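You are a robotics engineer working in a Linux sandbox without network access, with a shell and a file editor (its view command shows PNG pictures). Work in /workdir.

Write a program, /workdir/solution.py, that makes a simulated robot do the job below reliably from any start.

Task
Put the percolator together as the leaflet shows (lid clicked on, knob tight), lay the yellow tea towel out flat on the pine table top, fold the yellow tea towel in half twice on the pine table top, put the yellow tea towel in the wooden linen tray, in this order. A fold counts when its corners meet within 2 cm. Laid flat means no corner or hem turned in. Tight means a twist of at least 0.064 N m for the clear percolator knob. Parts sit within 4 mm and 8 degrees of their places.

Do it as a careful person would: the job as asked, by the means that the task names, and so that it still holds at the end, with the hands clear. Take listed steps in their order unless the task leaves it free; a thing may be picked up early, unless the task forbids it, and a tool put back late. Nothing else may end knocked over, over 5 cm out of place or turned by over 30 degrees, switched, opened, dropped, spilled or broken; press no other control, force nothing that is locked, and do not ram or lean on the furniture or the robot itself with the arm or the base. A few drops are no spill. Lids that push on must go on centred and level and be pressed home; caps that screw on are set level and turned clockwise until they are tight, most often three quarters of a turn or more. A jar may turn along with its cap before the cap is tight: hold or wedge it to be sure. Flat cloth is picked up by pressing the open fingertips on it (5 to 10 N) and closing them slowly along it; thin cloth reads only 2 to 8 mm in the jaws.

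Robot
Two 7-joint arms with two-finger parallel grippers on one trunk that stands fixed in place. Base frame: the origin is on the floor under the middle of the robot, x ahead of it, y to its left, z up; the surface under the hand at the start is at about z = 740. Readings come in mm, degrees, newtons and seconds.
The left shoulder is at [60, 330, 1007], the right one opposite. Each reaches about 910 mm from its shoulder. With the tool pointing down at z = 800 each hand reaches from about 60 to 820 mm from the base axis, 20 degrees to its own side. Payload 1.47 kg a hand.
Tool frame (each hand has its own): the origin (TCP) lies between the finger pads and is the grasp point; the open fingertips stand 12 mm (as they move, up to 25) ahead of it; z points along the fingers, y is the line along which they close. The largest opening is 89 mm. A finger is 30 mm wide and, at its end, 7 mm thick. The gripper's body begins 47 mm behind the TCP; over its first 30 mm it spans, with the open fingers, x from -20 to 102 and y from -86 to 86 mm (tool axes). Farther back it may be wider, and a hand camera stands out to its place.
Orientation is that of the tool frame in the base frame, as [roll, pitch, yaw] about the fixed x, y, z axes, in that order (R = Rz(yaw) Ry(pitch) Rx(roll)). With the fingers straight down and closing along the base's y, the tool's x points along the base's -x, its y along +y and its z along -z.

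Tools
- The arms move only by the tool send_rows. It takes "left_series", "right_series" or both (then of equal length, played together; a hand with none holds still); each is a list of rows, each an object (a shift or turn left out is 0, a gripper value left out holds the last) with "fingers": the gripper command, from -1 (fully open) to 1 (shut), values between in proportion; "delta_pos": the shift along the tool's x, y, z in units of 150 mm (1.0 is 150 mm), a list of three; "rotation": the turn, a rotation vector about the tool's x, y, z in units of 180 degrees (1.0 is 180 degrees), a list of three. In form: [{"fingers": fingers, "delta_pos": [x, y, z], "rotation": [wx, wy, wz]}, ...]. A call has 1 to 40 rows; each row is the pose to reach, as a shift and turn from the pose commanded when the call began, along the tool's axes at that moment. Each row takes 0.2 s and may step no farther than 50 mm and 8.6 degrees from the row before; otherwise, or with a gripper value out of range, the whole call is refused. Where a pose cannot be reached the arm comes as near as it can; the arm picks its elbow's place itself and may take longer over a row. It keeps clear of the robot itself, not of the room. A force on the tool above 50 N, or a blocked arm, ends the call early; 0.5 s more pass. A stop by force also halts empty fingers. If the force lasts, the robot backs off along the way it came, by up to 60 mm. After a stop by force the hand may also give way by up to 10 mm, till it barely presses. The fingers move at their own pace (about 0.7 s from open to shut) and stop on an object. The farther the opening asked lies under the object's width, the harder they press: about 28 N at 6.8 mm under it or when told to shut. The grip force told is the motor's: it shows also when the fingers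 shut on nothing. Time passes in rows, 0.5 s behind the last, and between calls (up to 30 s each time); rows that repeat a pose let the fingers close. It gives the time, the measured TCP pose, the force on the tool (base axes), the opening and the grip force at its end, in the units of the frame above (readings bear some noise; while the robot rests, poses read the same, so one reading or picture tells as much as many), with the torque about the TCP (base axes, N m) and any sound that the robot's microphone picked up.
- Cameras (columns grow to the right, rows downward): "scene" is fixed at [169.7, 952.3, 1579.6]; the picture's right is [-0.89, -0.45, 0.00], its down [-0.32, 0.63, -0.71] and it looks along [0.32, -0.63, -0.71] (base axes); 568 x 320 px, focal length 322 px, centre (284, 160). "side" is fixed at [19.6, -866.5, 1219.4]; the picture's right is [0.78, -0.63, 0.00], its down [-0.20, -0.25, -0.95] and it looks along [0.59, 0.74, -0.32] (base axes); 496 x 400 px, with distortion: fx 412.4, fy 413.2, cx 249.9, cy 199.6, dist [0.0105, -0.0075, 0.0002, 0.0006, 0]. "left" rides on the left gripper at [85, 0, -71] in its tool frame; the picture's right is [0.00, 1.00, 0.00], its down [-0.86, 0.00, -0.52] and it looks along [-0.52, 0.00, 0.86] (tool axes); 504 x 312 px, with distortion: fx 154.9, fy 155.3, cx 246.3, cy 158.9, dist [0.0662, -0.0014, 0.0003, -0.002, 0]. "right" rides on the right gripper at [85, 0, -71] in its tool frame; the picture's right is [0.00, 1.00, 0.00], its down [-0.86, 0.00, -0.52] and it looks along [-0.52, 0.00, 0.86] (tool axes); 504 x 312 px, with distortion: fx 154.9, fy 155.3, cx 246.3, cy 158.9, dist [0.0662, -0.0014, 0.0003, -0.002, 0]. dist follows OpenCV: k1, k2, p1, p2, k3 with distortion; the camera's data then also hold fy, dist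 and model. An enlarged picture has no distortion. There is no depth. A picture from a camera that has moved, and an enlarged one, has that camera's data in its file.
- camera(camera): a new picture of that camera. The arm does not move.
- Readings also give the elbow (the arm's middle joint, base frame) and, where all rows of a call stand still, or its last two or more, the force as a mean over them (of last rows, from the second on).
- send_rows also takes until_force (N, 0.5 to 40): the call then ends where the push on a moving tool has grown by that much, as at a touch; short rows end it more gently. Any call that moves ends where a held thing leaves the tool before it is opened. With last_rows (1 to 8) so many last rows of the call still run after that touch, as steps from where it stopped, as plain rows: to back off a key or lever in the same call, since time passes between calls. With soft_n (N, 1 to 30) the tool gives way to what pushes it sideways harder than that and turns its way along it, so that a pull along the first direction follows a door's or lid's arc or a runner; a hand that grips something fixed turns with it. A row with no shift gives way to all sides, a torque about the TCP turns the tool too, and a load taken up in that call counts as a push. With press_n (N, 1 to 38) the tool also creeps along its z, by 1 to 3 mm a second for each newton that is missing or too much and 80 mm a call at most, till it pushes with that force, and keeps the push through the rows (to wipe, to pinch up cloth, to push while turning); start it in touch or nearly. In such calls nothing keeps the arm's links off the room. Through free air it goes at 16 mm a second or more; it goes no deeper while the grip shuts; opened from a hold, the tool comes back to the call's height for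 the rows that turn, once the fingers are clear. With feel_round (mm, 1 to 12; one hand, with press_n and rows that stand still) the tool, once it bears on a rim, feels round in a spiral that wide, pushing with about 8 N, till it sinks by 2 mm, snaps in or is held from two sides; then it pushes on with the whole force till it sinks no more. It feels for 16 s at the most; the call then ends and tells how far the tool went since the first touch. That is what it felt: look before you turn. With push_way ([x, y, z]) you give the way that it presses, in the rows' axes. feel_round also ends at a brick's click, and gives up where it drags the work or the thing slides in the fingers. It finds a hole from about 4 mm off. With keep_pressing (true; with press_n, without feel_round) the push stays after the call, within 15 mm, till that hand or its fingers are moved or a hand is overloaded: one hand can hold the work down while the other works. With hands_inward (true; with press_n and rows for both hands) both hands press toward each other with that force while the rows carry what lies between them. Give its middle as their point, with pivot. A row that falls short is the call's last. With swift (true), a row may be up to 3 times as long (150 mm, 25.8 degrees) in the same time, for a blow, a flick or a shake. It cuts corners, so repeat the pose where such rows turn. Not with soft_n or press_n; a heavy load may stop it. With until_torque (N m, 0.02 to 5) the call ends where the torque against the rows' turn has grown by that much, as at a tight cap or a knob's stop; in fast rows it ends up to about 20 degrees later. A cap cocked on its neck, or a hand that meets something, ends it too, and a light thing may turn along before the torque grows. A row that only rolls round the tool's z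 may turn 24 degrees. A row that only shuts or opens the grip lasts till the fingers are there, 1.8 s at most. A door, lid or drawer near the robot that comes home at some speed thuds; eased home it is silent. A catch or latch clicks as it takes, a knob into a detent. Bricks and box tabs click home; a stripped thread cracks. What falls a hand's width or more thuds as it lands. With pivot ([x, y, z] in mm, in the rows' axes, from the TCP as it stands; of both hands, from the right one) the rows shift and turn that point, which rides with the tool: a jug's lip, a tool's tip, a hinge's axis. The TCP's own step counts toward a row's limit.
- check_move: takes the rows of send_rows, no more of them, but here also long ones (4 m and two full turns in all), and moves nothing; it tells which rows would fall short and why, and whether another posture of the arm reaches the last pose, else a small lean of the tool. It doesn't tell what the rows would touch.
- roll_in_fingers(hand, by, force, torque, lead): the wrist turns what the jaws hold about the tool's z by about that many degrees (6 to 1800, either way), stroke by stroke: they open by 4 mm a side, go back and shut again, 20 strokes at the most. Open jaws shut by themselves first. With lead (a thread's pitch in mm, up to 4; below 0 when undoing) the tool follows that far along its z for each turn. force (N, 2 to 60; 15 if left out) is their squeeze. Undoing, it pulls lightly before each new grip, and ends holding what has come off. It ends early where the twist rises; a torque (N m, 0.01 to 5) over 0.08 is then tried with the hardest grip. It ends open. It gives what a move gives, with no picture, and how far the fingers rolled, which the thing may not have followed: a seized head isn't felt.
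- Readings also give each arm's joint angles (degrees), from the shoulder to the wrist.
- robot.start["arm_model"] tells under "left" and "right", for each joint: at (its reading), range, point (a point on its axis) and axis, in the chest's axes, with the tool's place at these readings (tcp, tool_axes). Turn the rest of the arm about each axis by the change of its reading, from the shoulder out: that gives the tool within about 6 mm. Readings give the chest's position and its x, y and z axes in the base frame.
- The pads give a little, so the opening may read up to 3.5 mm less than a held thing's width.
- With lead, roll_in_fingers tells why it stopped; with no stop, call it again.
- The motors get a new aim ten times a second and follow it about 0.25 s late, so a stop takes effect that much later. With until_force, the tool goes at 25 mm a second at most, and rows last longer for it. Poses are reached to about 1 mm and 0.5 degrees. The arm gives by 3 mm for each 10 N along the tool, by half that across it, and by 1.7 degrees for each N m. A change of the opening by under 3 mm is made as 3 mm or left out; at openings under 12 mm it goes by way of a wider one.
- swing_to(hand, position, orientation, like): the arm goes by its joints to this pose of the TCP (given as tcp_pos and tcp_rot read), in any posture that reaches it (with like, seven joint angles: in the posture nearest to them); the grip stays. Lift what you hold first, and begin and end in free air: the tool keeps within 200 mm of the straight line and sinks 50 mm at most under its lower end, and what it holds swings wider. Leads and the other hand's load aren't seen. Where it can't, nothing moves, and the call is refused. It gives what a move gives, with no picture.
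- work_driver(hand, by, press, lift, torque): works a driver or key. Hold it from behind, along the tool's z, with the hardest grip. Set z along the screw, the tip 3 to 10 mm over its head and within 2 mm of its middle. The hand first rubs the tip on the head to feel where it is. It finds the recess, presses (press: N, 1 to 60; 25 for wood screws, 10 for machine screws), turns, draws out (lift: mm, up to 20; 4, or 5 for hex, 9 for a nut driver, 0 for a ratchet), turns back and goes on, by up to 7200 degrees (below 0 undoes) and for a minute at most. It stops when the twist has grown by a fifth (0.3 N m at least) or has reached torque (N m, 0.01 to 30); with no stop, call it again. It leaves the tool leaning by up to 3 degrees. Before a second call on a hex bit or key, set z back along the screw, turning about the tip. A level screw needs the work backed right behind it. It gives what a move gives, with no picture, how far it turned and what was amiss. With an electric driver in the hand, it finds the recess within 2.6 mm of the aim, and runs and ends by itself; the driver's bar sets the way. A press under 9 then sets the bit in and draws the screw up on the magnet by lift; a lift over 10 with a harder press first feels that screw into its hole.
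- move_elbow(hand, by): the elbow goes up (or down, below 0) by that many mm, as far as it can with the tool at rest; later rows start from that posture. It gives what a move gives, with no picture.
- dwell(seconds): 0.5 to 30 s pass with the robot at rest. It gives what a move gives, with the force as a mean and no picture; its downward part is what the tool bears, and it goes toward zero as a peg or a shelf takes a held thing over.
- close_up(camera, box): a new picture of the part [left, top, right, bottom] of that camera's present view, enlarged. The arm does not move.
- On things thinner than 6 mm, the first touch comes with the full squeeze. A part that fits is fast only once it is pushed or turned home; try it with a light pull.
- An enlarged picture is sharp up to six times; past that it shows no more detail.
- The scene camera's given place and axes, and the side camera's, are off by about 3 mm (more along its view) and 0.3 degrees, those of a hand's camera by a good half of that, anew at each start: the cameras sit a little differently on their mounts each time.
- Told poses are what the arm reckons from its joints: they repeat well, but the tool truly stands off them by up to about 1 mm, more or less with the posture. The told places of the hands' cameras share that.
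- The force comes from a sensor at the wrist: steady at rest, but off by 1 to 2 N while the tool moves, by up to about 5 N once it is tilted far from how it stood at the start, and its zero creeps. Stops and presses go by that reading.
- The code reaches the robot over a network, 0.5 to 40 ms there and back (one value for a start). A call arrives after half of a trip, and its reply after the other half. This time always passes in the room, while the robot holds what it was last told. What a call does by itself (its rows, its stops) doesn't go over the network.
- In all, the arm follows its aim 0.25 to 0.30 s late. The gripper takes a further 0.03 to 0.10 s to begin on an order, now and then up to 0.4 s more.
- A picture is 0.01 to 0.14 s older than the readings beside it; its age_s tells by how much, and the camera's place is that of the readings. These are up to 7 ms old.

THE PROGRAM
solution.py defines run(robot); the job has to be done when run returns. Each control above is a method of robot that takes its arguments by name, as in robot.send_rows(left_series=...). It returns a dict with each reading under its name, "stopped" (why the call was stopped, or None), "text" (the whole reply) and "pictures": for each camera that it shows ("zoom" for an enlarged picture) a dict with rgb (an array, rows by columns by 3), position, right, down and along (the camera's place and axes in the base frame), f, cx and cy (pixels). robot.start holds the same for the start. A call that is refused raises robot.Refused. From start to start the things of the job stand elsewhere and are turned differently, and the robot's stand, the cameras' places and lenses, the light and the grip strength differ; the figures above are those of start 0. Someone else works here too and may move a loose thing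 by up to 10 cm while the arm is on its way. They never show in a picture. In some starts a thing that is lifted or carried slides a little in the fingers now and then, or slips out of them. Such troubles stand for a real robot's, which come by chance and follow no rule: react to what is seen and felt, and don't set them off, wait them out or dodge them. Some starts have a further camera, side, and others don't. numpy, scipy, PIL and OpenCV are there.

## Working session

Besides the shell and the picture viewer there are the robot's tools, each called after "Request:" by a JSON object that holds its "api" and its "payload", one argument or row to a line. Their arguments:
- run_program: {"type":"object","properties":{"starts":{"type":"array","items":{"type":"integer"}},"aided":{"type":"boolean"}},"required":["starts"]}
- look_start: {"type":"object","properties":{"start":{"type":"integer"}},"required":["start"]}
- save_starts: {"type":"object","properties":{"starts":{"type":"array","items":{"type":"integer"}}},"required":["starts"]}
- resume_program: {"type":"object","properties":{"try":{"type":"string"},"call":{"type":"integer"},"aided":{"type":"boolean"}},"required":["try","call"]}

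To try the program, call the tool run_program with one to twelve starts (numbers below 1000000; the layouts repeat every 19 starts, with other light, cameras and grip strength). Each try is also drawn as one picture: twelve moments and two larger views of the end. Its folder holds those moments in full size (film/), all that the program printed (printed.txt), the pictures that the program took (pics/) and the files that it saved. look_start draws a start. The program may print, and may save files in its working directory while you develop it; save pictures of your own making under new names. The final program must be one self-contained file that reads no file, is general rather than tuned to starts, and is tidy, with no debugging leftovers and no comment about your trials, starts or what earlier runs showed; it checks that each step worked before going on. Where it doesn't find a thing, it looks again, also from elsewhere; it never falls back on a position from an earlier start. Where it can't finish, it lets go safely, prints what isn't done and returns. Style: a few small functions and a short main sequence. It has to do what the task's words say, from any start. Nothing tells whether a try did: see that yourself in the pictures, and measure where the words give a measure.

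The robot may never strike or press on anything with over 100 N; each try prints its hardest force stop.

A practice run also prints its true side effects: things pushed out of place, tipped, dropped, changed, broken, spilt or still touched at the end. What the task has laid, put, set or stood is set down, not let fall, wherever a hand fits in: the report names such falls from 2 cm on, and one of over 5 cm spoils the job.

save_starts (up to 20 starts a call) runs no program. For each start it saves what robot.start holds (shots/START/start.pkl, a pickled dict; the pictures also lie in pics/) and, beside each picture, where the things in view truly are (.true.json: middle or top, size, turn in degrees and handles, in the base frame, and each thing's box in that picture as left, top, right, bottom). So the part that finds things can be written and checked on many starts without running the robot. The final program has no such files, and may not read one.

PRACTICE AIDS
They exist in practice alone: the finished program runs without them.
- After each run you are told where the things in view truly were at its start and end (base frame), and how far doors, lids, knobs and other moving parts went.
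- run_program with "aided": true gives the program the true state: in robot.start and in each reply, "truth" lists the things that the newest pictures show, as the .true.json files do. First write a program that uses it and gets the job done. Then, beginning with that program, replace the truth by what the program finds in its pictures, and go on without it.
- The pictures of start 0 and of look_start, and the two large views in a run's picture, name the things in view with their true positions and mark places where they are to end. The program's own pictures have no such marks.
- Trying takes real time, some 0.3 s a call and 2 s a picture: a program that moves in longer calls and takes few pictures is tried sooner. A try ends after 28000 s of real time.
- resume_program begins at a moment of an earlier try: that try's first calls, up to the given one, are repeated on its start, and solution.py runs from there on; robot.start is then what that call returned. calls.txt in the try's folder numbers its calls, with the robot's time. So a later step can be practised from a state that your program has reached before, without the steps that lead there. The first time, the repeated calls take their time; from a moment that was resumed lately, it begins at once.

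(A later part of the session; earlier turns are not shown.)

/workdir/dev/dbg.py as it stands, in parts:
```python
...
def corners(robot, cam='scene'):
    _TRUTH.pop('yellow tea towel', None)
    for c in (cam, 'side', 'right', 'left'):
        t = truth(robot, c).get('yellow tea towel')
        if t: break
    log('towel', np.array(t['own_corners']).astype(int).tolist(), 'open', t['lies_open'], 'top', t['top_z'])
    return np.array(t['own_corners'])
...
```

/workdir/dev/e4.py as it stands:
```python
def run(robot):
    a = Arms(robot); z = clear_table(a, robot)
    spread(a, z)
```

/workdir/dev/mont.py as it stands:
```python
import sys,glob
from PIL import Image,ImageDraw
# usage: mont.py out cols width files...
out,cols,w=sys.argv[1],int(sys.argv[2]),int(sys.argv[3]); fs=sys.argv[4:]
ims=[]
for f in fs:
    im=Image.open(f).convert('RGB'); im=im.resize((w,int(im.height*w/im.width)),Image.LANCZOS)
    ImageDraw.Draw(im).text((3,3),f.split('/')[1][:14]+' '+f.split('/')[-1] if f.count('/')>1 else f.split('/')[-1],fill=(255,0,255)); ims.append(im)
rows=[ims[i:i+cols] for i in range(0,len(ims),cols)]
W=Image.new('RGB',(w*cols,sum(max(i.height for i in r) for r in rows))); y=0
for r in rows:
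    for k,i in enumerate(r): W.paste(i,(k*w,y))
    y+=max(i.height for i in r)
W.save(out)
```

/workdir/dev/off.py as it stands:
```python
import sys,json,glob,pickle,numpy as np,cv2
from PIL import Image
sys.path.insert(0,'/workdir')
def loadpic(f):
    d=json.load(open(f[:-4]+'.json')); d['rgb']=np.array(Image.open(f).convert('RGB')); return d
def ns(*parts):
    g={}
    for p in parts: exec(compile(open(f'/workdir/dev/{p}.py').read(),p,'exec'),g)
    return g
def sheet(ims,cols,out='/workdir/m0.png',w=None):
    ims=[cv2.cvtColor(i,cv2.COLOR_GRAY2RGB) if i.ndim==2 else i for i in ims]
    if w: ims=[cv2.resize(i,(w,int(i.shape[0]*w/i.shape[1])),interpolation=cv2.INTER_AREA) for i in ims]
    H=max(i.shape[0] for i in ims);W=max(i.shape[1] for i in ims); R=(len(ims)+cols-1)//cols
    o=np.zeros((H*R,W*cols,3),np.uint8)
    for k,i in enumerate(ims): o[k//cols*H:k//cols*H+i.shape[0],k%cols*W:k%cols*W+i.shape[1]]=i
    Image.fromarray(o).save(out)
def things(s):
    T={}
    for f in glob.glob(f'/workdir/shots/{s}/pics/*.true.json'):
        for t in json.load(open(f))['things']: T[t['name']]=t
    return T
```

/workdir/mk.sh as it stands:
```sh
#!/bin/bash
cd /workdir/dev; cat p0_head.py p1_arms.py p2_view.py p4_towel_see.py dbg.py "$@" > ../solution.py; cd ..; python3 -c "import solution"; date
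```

Request:
{"api": "run_program", "payload": {
  "starts": [0,1,2,4,5,7,8,14],
  "aided": true
}}

```text
start 0: the program ran to its end; ended at 146 s after 74 calls; force stops 0; side effects: linen box was pushed out of place; picture: runs/006_start0/film.png
truly, at the start (base frame, mm): percolator pot middle [642.0, 453.0, 802.0], turned -110.0 degrees; pump stem middle [478.0, 328.0, 808.0], turned -87.0 degrees; grounds basket middle [470.0, 421.0, 764.0], turned -87.0 degrees; spreader plate middle [367.0, 337.0, 750.0], turned -87.0 degrees; percolator lid middle [365.0, 462.0, 756.0], turned -87.0 degrees; clear percolator knob middle [468.0, 510.0, 758.0], turned -87.0 degrees; yellow tea towel middle [495.0, 66.0, 764.0], its own corners [[411.0, -12.0, 741.0], [472.0, 118.0, 741.0], [432.0, 136.0, 741.0], [576.0, -43.0, 741.0]], 21% lying open; pine table top top [670.0, 98.0, 740.0], turned 90.0 degrees; linen box top [506.0, -154.0, 746.0], turned -92.0 degrees; wooden linen tray middle [506.0, -154.0, 762.0], turned -92.0 degrees; draining tray middle [415.0, 415.0, 746.0], turned -87.0 degrees; percolator leaflet middle [770.0, 98.0, 873.0], turned -90.0 degrees
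truly, at the end (base frame, mm): percolator pot middle [642.0, 453.0, 802.0], turned -110.0 degrees; pump stem middle [478.0, 328.0, 808.0], turned -87.0 degrees; grounds basket middle [470.0, 421.0, 764.0], turned -87.0 degrees; spreader plate middle [367.0, 337.0, 750.0], turned -87.0 degrees; percolator lid middle [365.0, 462.0, 756.0], turned -87.0 degrees; clear percolator knob middle [468.0, 510.0, 758.0], turned -87.0 degrees; yellow tea towel middle [447.0, -185.0, 757.0], its own corners [[409.0, -236.0, 741.0], [622.0, -188.0, 741.0], [386.0, -170.0, 776.0], [488.0, -88.0, 741.0]], 26% lying open; pine table top top [670.0, 98.0, 740.0], turned 90.0 degrees; linen box top [454.0, -358.0, 746.0], turned -90.0 degrees; draining tray middle [415.0, 415.0, 746.0], turned -87.0 degrees; percolator leaflet middle [770.0, 98.0, 873.0], turned -90.0 degrees

start 1: the program crashed; ended at 95 s after 48 calls; force stops 0; side effects: linen box was pushed out of place; check towel is still touched; picture: runs/006_start1/film.png
truly, at the start (base frame, mm): percolator pot middle [595.0, 433.0, 802.0], turned -15.0 degrees; pump stem middle [396.0, 311.0, 808.0], turned -94.0 degrees; grounds basket middle [398.0, 404.0, 764.0], turned -94.0 degrees; spreader plate middle [287.0, 333.0, 750.0], turned -94.0 degrees; percolator lid middle [298.0, 458.0, 756.0], turned -94.0 degrees; clear percolator knob middle [407.0, 493.0, 758.0], turned -94.0 degrees; yellow tea towel middle [445.0, 68.0, 768.0], its own corners [[354.0, 23.0, 741.0], [444.0, 116.0, 741.0], [386.0, 158.0, 741.0], [504.0, -56.0, 741.0]], 21% lying open; linen box top [448.0, -256.0, 746.0], turned -82.0 degrees; percolator leaflet middle [660.0, 111.0, 873.0], turned -95.0 degrees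; draining tray middle [343.0, 405.0, 746.0], turned -94.0 degrees; wooden linen tray middle [448.0, -256.0, 762.0], turned -82.0 degrees
truly, at the end (base frame, mm): percolator pot middle [595.0, 433.0, 802.0], turned -15.0 degrees; pump stem middle [396.0, 311.0, 808.0], turned -94.0 degrees; grounds basket middle [398.0, 404.0, 764.0], turned -94.0 degrees; spreader plate middle [287.0, 333.0, 750.0], turned -94.0 degrees; percolator lid middle [298.0, 458.0, 756.0], turned -94.0 degrees; clear percolator knob middle [407.0, 493.0, 758.0], turned -94.0 degrees; yellow tea towel middle [437.0, -201.0, 855.0], its own corners [[447.0, -50.0, 741.0], [391.0, -187.0, 835.0], [387.0, -295.0, 944.0], [434.0, -197.0, 741.0]], 19% lying open; pine table top top [620.0, 98.0, 740.0], turned 90.0 degrees; linen box top [404.0, -370.0, 746.0], turned -90.0 degrees; percolator leaflet middle [701.0, 118.0, 873.0], turned -90.0 degrees; wooden linen tray middle [404.0, -370.0, 762.0], turned -90.0 degrees; draining tray middle [343.0, 405.0, 746.0], turned -94.0 degrees
Traceback (most recent call last):
  File "solution.py", line 452, in run
    spread(a, z)
    ~~~~~~^^^^^^
  File "solution.py", line 433, in spread
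    outline, tips = look(a, 'left', z, centre=z.mid + [0, 110], half=(150, 150), height=960, tag='second')
                    ~~~~^^^^^^^^^^^^^^^^^^^^^^^^^^^^^^^^^^^^^^^^^^^^^^^^^^^^^^^^^^^^^^^^^^^^^^^^^^^^^^^^^^
  File "solution.py", line 361, in look
    outline = plan.outline(mask); tips = tips_of(outline); draw(plan, outline, tips, tag)
  File "solution.py", line 232, in outline
    loop = max(loops, key=len)[:, 0, ::-1] * self.cell + self.low
           ~~~^^^^^^^^^^^^^^^^
ValueError: max() iterable argument is empty

start 2: the program crashed; ended at 85 s after 43 calls; force stops 0; side effects: linen box was pushed out of place; check towel is still touched; picture: runs/006_start2/film.png
truly, at the start (base frame, mm): percolator pot middle [570.0, 303.0, 802.0], turned 85.0 degrees; pump stem middle [438.0, 140.0, 808.0], turned -85.0 degrees; grounds basket middle [427.0, 232.0, 764.0], turned -85.0 degrees; spreader plate middle [327.0, 146.0, 750.0], turned -85.0 degrees; percolator lid middle [321.0, 271.0, 756.0], turned -85.0 degrees; clear percolator knob middle [423.0, 321.0, 758.0], turned -85.0 degrees; yellow tea towel middle [436.0, -98.0, 770.0], its own corners [[349.0, -153.0, 741.0], [428.0, -42.0, 741.0], [373.0, -4.0, 741.0], [545.0, -186.0, 781.0]], 19% lying open; pine table top top [620.0, -52.0, 740.0], turned 90.0 degrees; linen box top [427.0, -305.0, 746.0], turned -66.0 degrees; draining tray middle [373.0, 225.0, 746.0], turned -85.0 degrees; wooden linen tray middle [427.0, -305.0, 762.0], turned -66.0 degrees
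truly, at the end (base frame, mm): percolator pot middle [570.0, 303.0, 802.0], turned 85.0 degrees; pump stem middle [438.0, 140.0, 808.0], turned -85.0 degrees; grounds basket middle [427.0, 232.0, 764.0], turned -85.0 degrees; spreader plate middle [327.0, 146.0, 750.0], turned -85.0 degrees; percolator lid middle [321.0, 271.0, 756.0], turned -85.0 degrees; clear percolator knob middle [423.0, 321.0, 758.0], turned -85.0 degrees; yellow tea towel middle [456.0, -357.0, 865.0], its own corners [[416.0, -200.0, 743.0], [422.0, -409.0, 920.0], [412.0, -421.0, 909.0], [533.0, -271.0, 741.0]], 20% lying open; pine table top top [620.0, -52.0, 740.0], turned 90.0 degrees; linen box top [403.0, -551.0, 746.0], turned -90.0 degrees; percolator leaflet middle [720.0, -52.0, 873.0], turned -90.0 degrees; wooden linen tray middle [403.0, -551.0, 762.0], turned -90.0 degrees; draining tray middle [373.0, 225.0, 746.0], turned -85.0 degrees
Traceback (most recent call last):
  File "solution.py", line 452, in run
    spread(a, z)
    ~~~~~~^^^^^^
  File "solution.py", line 433, in spread
    outline, tips = look(a, 'left', z, centre=z.mid + [0, 110], half=(150, 150), height=960, tag='second')
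                    ~~~~^^^^^^^^^^^^^^^^^^^^^^^^^^^^^^^^^^^^^^^^^^^^^^^^^^^^^^^^^^^^^^^^^^^^^^^^^^^^^^^^^^
  File "solution.py", line 361, in look
    outline = plan.outline(mask); tips = tips_of(outline); draw(plan, outline, tips, tag)
  File "solution.py", line 232, in outline
    loop = max(loops, key=len)[:, 0, ::-1] * self.cell + self.low
           ~~~^^^^^^^^^^^^^^^^
ValueError: max() iterable argument is empty

start 4: the program ran to its end; ended at 144 s after 74 calls; force stops 0; side effects: linen box was pushed out of place; picture: runs/006_start4/film.png
truly, at the start (base frame, mm): percolator pot middle [597.0, 314.0, 802.0], turned -53.0 degrees; pump stem middle [441.0, 218.0, 808.0], turned -92.0 degrees; grounds basket middle [442.0, 311.0, 764.0], turned -92.0 degrees; spreader plate middle [332.0, 237.0, 750.0], turned -92.0 degrees; percolator lid middle [341.0, 362.0, 756.0], turned -92.0 degrees; clear percolator knob middle [448.0, 400.0, 758.0], turned -92.0 degrees; yellow tea towel middle [431.0, -59.0, 765.0], its own corners [[345.0, -129.0, 741.0], [420.0, 2.0, 741.0], [378.0, 32.0, 744.0], [528.0, -143.0, 741.0]], 20% lying open; pine table top top [670.0, -2.0, 740.0], turned 90.0 degrees; linen box top [485.0, -324.0, 746.0], turned -85.0 degrees; wooden linen tray middle [485.0, -324.0, 762.0], turned -85.0 degrees; draining tray middle [387.0, 310.0, 746.0], turned -92.0 degrees; percolator leaflet middle [766.0, -23.0, 873.0], turned -91.0 degrees
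truly, at the end (base frame, mm): percolator pot middle [597.0, 314.0, 802.0], turned -53.0 degrees; pump stem middle [441.0, 218.0, 808.0], turned -92.0 degrees; grounds basket middle [442.0, 311.0, 764.0], turned -92.0 degrees; spreader plate middle [332.0, 237.0, 750.0], turned -92.0 degrees; percolator lid middle [341.0, 362.0, 756.0], turned -92.0 degrees; clear percolator knob middle [448.0, 400.0, 758.0], turned -92.0 degrees; yellow tea towel middle [579.0, -97.0, 751.0], its own corners [[597.0, 111.0, 741.0], [650.0, -275.0, 745.0], [495.0, -109.0, 741.0], [382.0, -14.0, 749.0]], 38% lying open; pine table top top [670.0, -2.0, 740.0], turned 90.0 degrees; linen box top [452.0, -461.0, 746.0], turned -90.0 degrees; draining tray middle [387.0, 310.0, 746.0], turned -92.0 degrees; percolator leaflet middle [766.0, -23.0, 873.0], turned -91.0 degrees

start 5: the program ran to its end; ended at 140 s after 74 calls; force stops 0; side effects: linen box was pushed out of place; picture: runs/006_start5/film.png
truly, at the start (base frame, mm): percolator pot middle [557.0, 432.0, 802.0], turned 156.0 degrees; pump stem middle [402.0, 332.0, 808.0], turned -88.0 degrees; grounds basket middle [396.0, 425.0, 764.0], turned -88.0 degrees; spreader plate middle [291.0, 343.0, 750.0], turned -88.0 degrees; percolator lid middle [291.0, 468.0, 756.0], turned -88.0 degrees; clear percolator knob middle [395.0, 514.0, 758.0], turned -88.0 degrees; yellow tea towel middle [452.0, 87.0, 769.0], its own corners [[370.0, 15.0, 741.0], [440.0, 128.0, 741.0], [395.0, 168.0, 741.0], [536.0, 1.0, 741.0]], 19% lying open; pine table top top [620.0, 98.0, 740.0], turned 90.0 degrees; linen box top [436.0, -236.0, 746.0], turned -94.0 degrees; percolator leaflet middle [714.0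, 105.0, 873.0], turned -89.0 degrees; draining tray middle [341.0, 420.0, 746.0], turned -88.0 degrees; wooden linen tray middle [436.0, -236.0, 762.0], turned -94.0 degrees; swivel spout middle [650.0, 655.0, 792.0], turned -90.0 degrees
truly, at the end (base frame, mm): percolator pot middle [557.0, 432.0, 802.0], turned 156.0 degrees; pump stem middle [402.0, 332.0, 808.0], turned -88.0 degrees; grounds basket middle [396.0, 425.0, 764.0], turned -88.0 degrees; spreader plate middle [291.0, 343.0, 750.0], turned -88.0 degrees; percolator lid middle [291.0, 468.0, 756.0], turned -88.0 degrees; clear percolator knob middle [395.0, 514.0, 758.0], turned -88.0 degrees; yellow tea towel middle [525.0, 32.0, 752.0], its own corners [[604.0, 189.0, 748.0], [586.0, -88.0, 789.0], [420.0, 0.0, 741.0], [404.0, 178.0, 741.0]], 35% lying open; pine table top top [620.0, 98.0, 740.0], turned 90.0 degrees; linen box top [406.0, -352.0, 746.0], turned -90.0 degrees; draining tray middle [341.0, 420.0, 746.0], turned -88.0 degrees; percolator leaflet middle [714.0, 105.0, 873.0], turned -89.0 degrees

start 7: the program ran to its end; ended at 148 s after 79 calls; force stops 0; side effects: linen box was pushed out of place; picture: runs/006_start7/film.png
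truly, at the start (base frame, mm): percolator pot middle [583.0, 284.0, 802.0], turned 156.0 degrees; pump stem middle [394.0, 192.0, 808.0], turned -94.0 degrees; grounds basket middle [398.0, 285.0, 764.0], turned -94.0 degrees; spreader plate middle [286.0, 215.0, 750.0], turned -94.0 degrees; percolator lid middle [299.0, 340.0, 756.0], turned -94.0 degrees; clear percolator knob middle [408.0, 374.0, 758.0], turned -94.0 degrees; yellow tea towel middle [450.0, -7.0, 768.0], its own corners [[366.0, -70.0, 741.0], [448.0, 29.0, 741.0], [396.0, 70.0, 741.0], [527.0, -123.0, 741.0]], 20% lying open; pine table top top [620.0, -2.0, 740.0], turned 90.0 degrees; linen box top [399.0, -338.0, 746.0], turned -98.0 degrees; draining tray middle [343.0, 286.0, 746.0], turned -94.0 degrees; percolator leaflet middle [697.0, -21.0, 873.0], turned -93.0 degrees; wooden linen tray middle [399.0, -338.0, 762.0], turned -98.0 degrees
truly, at the end (base frame, mm): percolator pot middle [583.0, 284.0, 802.0], turned 156.0 degrees; pump stem middle [394.0, 192.0, 808.0], turned -94.0 degrees; grounds basket middle [398.0, 285.0, 764.0], turned -94.0 degrees; spreader plate middle [286.0, 215.0, 750.0], turned -94.0 degrees; percolator lid middle [299.0, 340.0, 756.0], turned -94.0 degrees; clear percolator knob middle [408.0, 374.0, 758.0], turned -94.0 degrees; yellow tea towel middle [481.0, -168.0, 744.0], its own corners [[593.0, 83.0, 741.0], [615.0, -333.0, 760.0], [397.0, -374.0, 784.0], [285.0, -13.0, 761.0]], 82% lying open; pine table top top [620.0, -2.0, 740.0], turned 90.0 degrees; linen box top [407.0, -490.0, 746.0], turned -90.0 degrees; draining tray middle [343.0, 286.0, 746.0], turned -94.0 degrees; percolator leaflet middle [713.0, -17.0, 873.0], turned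 -90.0 degrees

start 8: the program crashed; ended at 91 s after 48 calls; force stops 0; side effects: linen box was pushed out of place; check towel is still touched; picture: runs/006_start8/film.png
truly, at the start (base frame, mm): percolator pot middle [560.0, 366.0, 802.0], turned 5.0 degrees; pump stem middle [394.0, 219.0, 808.0], turned -92.0 degrees; grounds basket middle [395.0, 312.0, 764.0], turned -92.0 degrees; spreader plate middle [285.0, 238.0, 750.0], turned -92.0 degrees; percolator lid middle [294.0, 363.0, 756.0], turned -92.0 degrees; clear percolator knob middle [402.0, 401.0, 758.0], turned -92.0 degrees; yellow tea towel middle [485.0, 4.0, 765.0], its own corners [[389.0, -63.0, 741.0], [478.0, 45.0, 741.0], [429.0, 83.0, 741.0], [545.0, -134.0, 741.0]], 23% lying open; pine table top top [620.0, -2.0, 740.0], turned 90.0 degrees; linen box top [447.0, -363.0, 746.0], turned -91.0 degrees; draining tray middle [340.0, 311.0, 746.0], turned -92.0 degrees; percolator leaflet middle [690.0, -3.0, 873.0], turned -86.0 degrees; wooden linen tray middle [447.0, -363.0, 762.0], turned -91.0 degrees
truly, at the end (base frame, mm): percolator pot middle [560.0, 366.0, 802.0], turned 5.0 degrees; pump stem middle [394.0, 219.0, 808.0], turned -92.0 degrees; grounds basket middle [395.0, 312.0, 764.0], turned -92.0 degrees; spreader plate middle [285.0, 238.0, 750.0], turned -92.0 degrees; percolator lid middle [294.0, 363.0, 756.0], turned -92.0 degrees; clear percolator knob middle [402.0, 401.0, 758.0], turned -92.0 degrees; yellow tea towel middle [425.0, -284.0, 861.0], its own corners [[423.0, -142.0, 742.0], [425.0, -362.0, 968.0], [411.0, -269.0, 886.0], [408.0, -189.0, 741.0]], 15% lying open; pine table top top [620.0, -2.0, 740.0], turned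 90.0 degrees; linen box top [404.0, -460.0, 746.0], turned -90.0 degrees; percolator leaflet middle [713.0, -9.0, 873.0], turned -90.0 degrees; wooden linen tray middle [404.0, -460.0, 762.0], turned -90.0 degrees; draining tray middle [340.0, 311.0, 746.0], turned -92.0 degrees
Traceback (most recent call last):
  File "solution.py", line 452, in run
    spread(a, z)
    ~~~~~~^^^^^^
  File "solution.py", line 433, in spread
    outline, tips = look(a, 'left', z, centre=z.mid + [0, 110], half=(150, 150), height=960, tag='second')
                    ~~~~^^^^^^^^^^^^^^^^^^^^^^^^^^^^^^^^^^^^^^^^^^^^^^^^^^^^^^^^^^^^^^^^^^^^^^^^^^^^^^^^^^
  File "solution.py", line 361, in look
    outline = plan.outline(mask); tips = tips_of(outline); draw(plan, outline, tips, tag)
  File "solution.py", line 232, in outline
    loop = max(loops, key=len)[:, 0, ::-1] * self.cell + self.low
           ~~~^^^^^^^^^^^^^^^^
ValueError: max() iterable argument is empty

start 14: the program crashed; ended at 90 s after 48 calls; force stops 0; side effects: linen box was pushed out of place; check towel is still touched; picture: runs/006_start14/film.png
truly, at the start (base frame, mm): percolator pot middle [592.0, 458.0, 802.0], turned -95.0 degrees; pump stem middle [425.0, 320.0, 808.0], turned -97.0 degrees; grounds basket middle [433.0, 412.0, 764.0], turned -97.0 degrees; spreader plate middle [318.0, 348.0, 750.0], turned -97.0 degrees; percolator lid middle [336.0, 471.0, 756.0], turned -97.0 degrees; clear percolator knob middle [447.0, 500.0, 758.0], turned -97.0 degrees; yellow tea towel middle [423.0, 42.0, 767.0], its own corners [[333.0, -22.0, 741.0], [399.0, 74.0, 741.0], [370.0, 124.0, 741.0], [503.0, -60.0, 741.0]], 20% lying open; pine table top top [620.0, 98.0, 740.0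], turned 90.0 degrees; linen box top [430.0, -255.0, 746.0], turned -97.0 degrees; percolator leaflet middle [670.0, 143.0, 873.0], turned -80.0 degrees; wooden linen tray middle [430.0, -255.0, 762.0], turned -97.0 degrees; draining tray middle [378.0, 416.0, 746.0], turned -97.0 degrees
truly, at the end (base frame, mm): percolator pot middle [592.0, 458.0, 802.0], turned -95.0 degrees; pump stem middle [425.0, 320.0, 808.0], turned -97.0 degrees; grounds basket middle [433.0, 412.0, 764.0], turned -97.0 degrees; spreader plate middle [318.0, 348.0, 750.0], turned -97.0 degrees; percolator lid middle [336.0, 471.0, 756.0], turned -97.0 degrees; clear percolator knob middle [447.0, 500.0, 758.0], turned -97.0 degrees; yellow tea towel middle [409.0, -158.0, 853.0], its own corners [[470.0, -3.0, 741.0], [408.0, -193.0, 1016.0], [344.0, -155.0, 950.0], [321.0, -114.0, 741.0]], 17% lying open; pine table top top [620.0, 98.0, 740.0], turned 90.0 degrees; linen box top [407.0, -363.0, 746.0], turned -90.0 degrees; percolator leaflet middle [711.0, 130.0, 873.0], turned -90.0 degrees; wooden linen tray middle [407.0, -363.0, 762.0], turned -90.0 degrees; draining tray middle [378.0, 416.0, 746.0], turned -97.0 degrees
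Traceback (most recent call last):
  File "solution.py", line 452, in run
    spread(a, z)
    ~~~~~~^^^^^^
  File "solution.py", line 433, in spread
    outline, tips = look(a, 'left', z, centre=z.mid + [0, 110], half=(150, 150), height=960, tag='second')
                    ~~~~^^^^^^^^^^^^^^^^^^^^^^^^^^^^^^^^^^^^^^^^^^^^^^^^^^^^^^^^^^^^^^^^^^^^^^^^^^^^^^^^^^
  File "solution.py", line 361, in look
    outline = plan.outline(mask); tips = tips_of(outline); draw(plan, outline, tips, tag)
  File "solution.py", line 232, in outline
    loop = max(loops, key=len)[:, 0, ::-1] * self.cell + self.low
           ~~~^^^^^^^^^^^^^^^^
ValueError: max() iterable argument is empty
```

```bash
cd /workdir; tail -qn1 runs/006*/log.txt | cut -c1-8 | tr '\n' ' '; cat runs/006_start4/log.txt | cut -c1-175 | grep -v -E "touch"; python3 dev/mont.py m0.png 5 330 $(for d in runs/006_start{0,4,5,7}; do ls $d/p0*.png; done) runs/006_start{1,2,8,14}/p02*.png
```

```text
[  272]  [  148]  [  157]  [  150]  [  302]  [  290]  [  272]  [  140]  [   15] zone [ 265.  -348.6] [665.8 171.4]
[   20] corners [[345, -129, 741], [420, 2, 741], [378, 32, 744], [528, -143, 741], [20, 823, 0]]
[   21] heap area 0.206 [([349, -106], -14, 134), ([351, -147], 39, 102), ([409, -159], 104, 129), ([532, -156], 119, 55), ([546, -83], -165, 134), ([506, 22], -147, 92), ([38
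[   38] shut t 36.5 r [ 496.7 -115.1  768.  -132.     0.9   -0.1] F [-0.7  0.3  8.3] gap 4.8 24.8 q [ 14  22  12 125  -9  32 -15] 
[   41] lift t 37.9 r [ 495.2 -116.6  788.  -132.1    0.4   -0.3] F [ 0.  -0.2 -0.2] gap 4.8 24.7 q [ 14  19  13 125  -8  36 -16] 
[   57] hang t 44.5 r [ 466.4   79.4 1311.   -45.3   38.7   39.2] F [-1.8 -1.3 -1.5] gap 4.8 24.5 q [ 26 -13  17 101   8  36 -95] 
[   58] towel [[563, 25, 1059], [530, 122, 886], [480, 57, 1008], [495, 120, 1284]] open 0.12 top 1313.0
[   74] trailed t 50.3 r [ 467.2 -289.5  800.8  -44.7    0.    -0.1] F [0.1 0.  0. ] gap 4.5 25.0 q [  12    6   -6  141    1   33 -130] 
[   82] corners [[538, -271, 741], [537, -6, 747], [466, -153, 741], [464, -283, 759], [39, 791, 0]]
[   83] first area 0.401 [([417, -334], 53, 116), ([468, -337], 134, 83), ([488, -346], 67, 114), ([582, -347], 130, 104), ([590, -310], -150, 97), ([589, -270], 157, 89), ([5
[   95] shut t 62.2 r [513.7  11.  769.1 -10.5   0.7  -0.2] F [-1.9 -1.8  9.4] gap 8.0 22.6 q [  29   34    9  105   -8   41 -127] 
[   99] lift t 63.4 r [512.4   9.6 788.3 -10.5   0.4  -0.2] F [-0.1 -0.1 -0.1] gap 2.9 10.4 q [  29   32    9  105   -8   44 -127] 
[  114] hang t 68.8 r [ 467.6   81.1 1310.8  -45.2   38.4   39.1] F [-1.6 -1.4 -1.6] gap 2.9 10.3 q [ 26 -12  17 100   8  37 -94] 
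[  114] towel [[491, 122, 889], [500, 99, 1265], [483, 101, 1129], [453, 62, 851]] open 0.13 top 1311.0
[  129] trailed t 73.3 r [ 466.6 -309.1 1039.3  -45.    20.1    1. ] F [-0.5  0.2 -0.8] gap 2.9 10.7 q [  14  -30   -9  139   -7   50 -127] 
[  139] corners [[501, -98, 748], [499, -305, 981], [493, -268, 836], [450, -98, 760], [25, 1040, 0]]
[  139] second area 0.015 [([534, -128], 163, 32), ([426, -127], 18, 37)]
[  167] shut t 87.7 l [ 453.1 -120.7  766.7  108.6    0.2   -0.3] F [0.3 0.7 5.9] gap 2.9 4.0 q [ 41  39   9  96  -8  45 -18] 
[  171] lift t 89.6 l [ 450.4 -118.7  787.   108.5   -0.1    0.1] F [-0.4  0.1  0.1] gap 2.9 4.0 q [ 41  37   9  97  -8  47 -18] 
[  182] up t 93.6 l [ 443.4   46.4 1059.9   20.     0.2    0.2] F [ 0.  -0.2  0.5] gap 2.6 3.4 q [  21   -1   15  102    0   78 -123] 
[  182] up t 93.6 r [ 444.8 -223.7 1060.4  -19.9    0.1    0.2] F [ 0.2  0.  -0.3] gap 2.9 9.9 q [  24  -16   -7  118   -2   78 -143] 
[  193] taut t 98.2 l [ 444.9  134.3 1059.8   20.1    0.2    0.1] F [-0.2 -1.5  0. ] gap 2.9 4.4 q [  17  -10   10  112    2   77 -134] stopped in row 20 (right hand): the for
[  193] taut t 98.2 r [ 446.3 -311.7 1060.6  -19.9   -0.1   -0.1] F [ 0.1  1.6 -0.1] gap 3.2 11.0 q [  19  -18  -14  120   -4   78 -153] stopped in row 20 (right hand): the fo
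[  193] towel [[460, -25, 767], [474, -307, 1016], [352, -211, 892], [472, 139, 1041]] open 0.22 top 1060.0
[  195] diagonal 446.0029147886816
[  206] laid t 103.6 l [609.6 126.2 771.3  20.1  -0.2  -0.2] F [ 0.4 -0.7  1.1] gap 2.9 3.8 q [  14   37    7   99   -5   44 -136] 
[  206] laid t 103.6 r [ 610.9 -303.   774.6  -19.9   -0.    -0.1] F [-1.2  0.5  5.7] gap 2.9 10.5 q [  15   32  -13  109   10   41 -164] 
[  217] corners [[361, -18, 744], [638, -293, 741], [419, -218, 741], [627, 127, 765], [52, 774, 0]]
[  217] tips area 0.553 [([361, -17], -14, 89), ([419, -218], 10, 87), ([550, -310], 75, 138), ([589, -303], 148, 91), ([638, -290], 136, 75), ([644, 139], -117, 36)]
[  241] shut t 119.5 l [388.5 -25.4 766.1  75.    0.3  -0.3] F [ 1.  -1.3  5.7] gap 4.8 2.8 q [ 33  22  14 126 -10  32 -50] 
[  246] lift t 120.6 l [386.6 -23.4 787.3  75.   -0.1  -0.1] F [ 0.2 -0.2 -0.4] gap 1.9 24.9 q [ 32  19  16 126  -8  36 -52] 
[  260] up t 124.1 l [ 444.9   46.6 1129.2   89.9   -0.1   -0.1] F [-0.2  0.3  0.3] gap 1.9 24.8 q [ 23   2  13  89   0  90 -54] 
[  260] up t 124.1 r [ 444.4 -224.5 1127.6  -19.9   -0.1   -0.2] F [0.1 0.3 0. ] gap 2.9 9.7 q [  27  -14  -10  105   -2   89 -142] 
[  271] taut t 127.3 l [ 445.1  101.9 1130.1   89.8   -0.1   -0.3] F [-0.2 -1.8 -0.1] gap 1.9 24.4 q [ 20  -5  10  95   1  89 -60] stopped in row 13 (left hand): the force on 
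[  271] taut t 127.3 r [ 444.8 -278.7 1129.2  -19.8    0.1    0.6] F [ 0.   1.9 -0.3] gap 2.9 25.2 q [  24  -17  -14  107   -3   89 -149] stopped in row 13 (left hand): the fo
[  272] towel [[445, 101, 1112], [470, -281, 1086], [373, -118, 999], [474, 18, 832]] open 0.21 top 1129.0
[  274] edge 380.6011823418314
[  290] laid t 133.7 l [620.4  98.  773.1 134.8   0.1   0.1] F [-1.1 -2.9  2.9] gap 1.9 24.7 q [ 12  41  12  93 -11  47 -16] 
[  290] laid t 133.7 r [ 619.9 -276.3  774.1  -45.3   -0.    -0. ] F [-1.8  2.4  7.3] gap 2.9 24.6 q [  13   33   -8  106    7   42 -134] 
[  301] corners [[597, 111, 741], [650, -275, 745], [495, -109, 741], [382, -14, 749], [38, 782, 0]]
[  302] laid area 0.408 [([501, -118], -9, 110), ([609, -307], 78, 94), ([651, -302], 116, 89), ([636, 119], -121, 85), ([380, -12], 9, 52)]
```

View /workdir/m0.png

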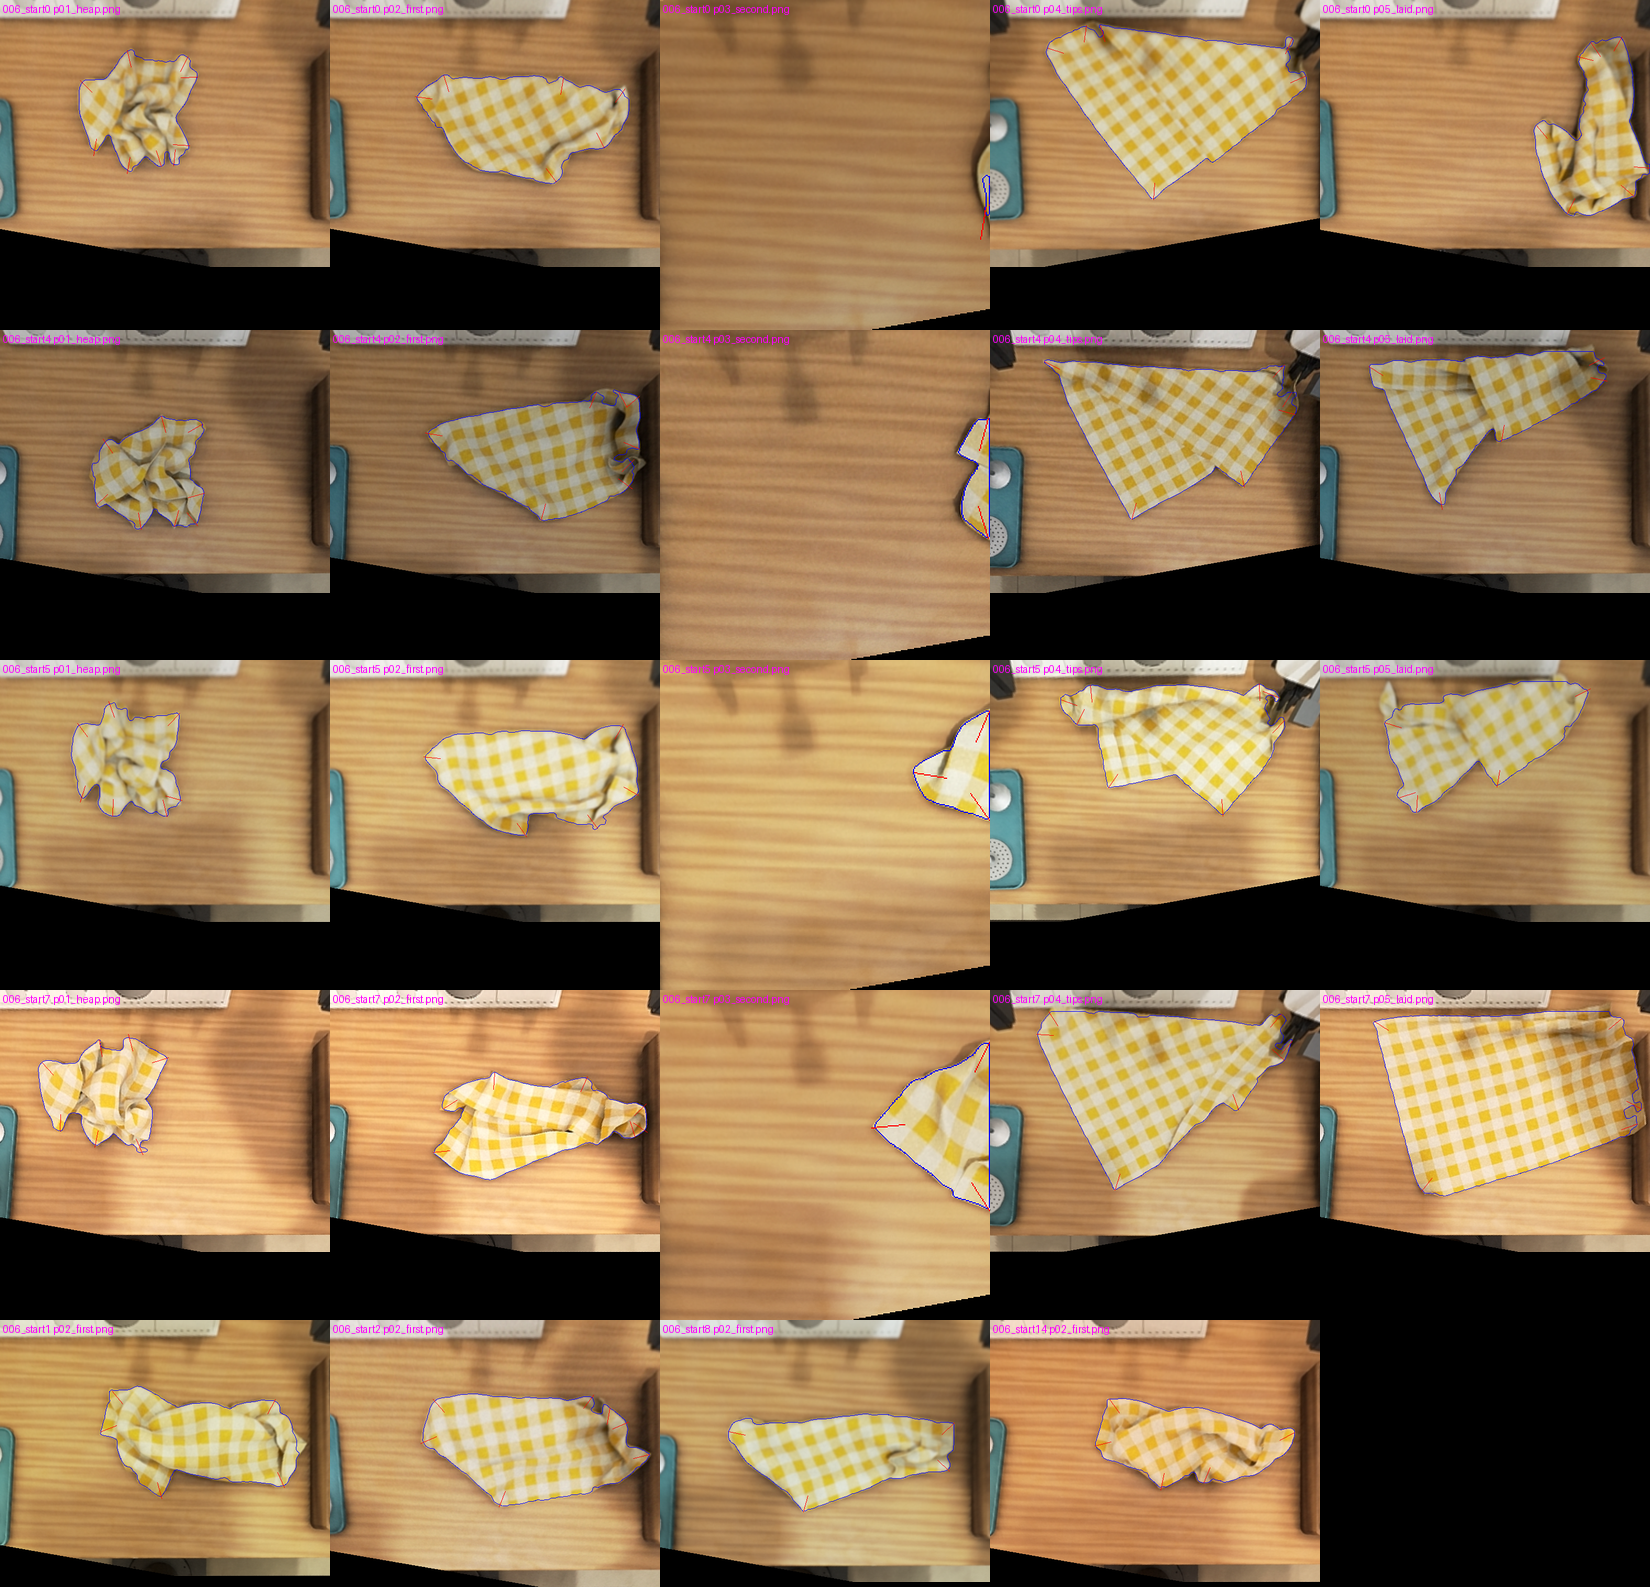

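```bash
cd /workdir
python3 - <<'E'
import sys; sys.path.insert(0,'/workdir/dev')
from off import *
ims=[np.array(Image.open(f)) for f in ['runs/006_start7/p05_laid.png','runs/006_start4/p04_tips.png','runs/006_start0/p04_tips.png']]
sheet(ims,3)
E
```

```text
(no output)
```

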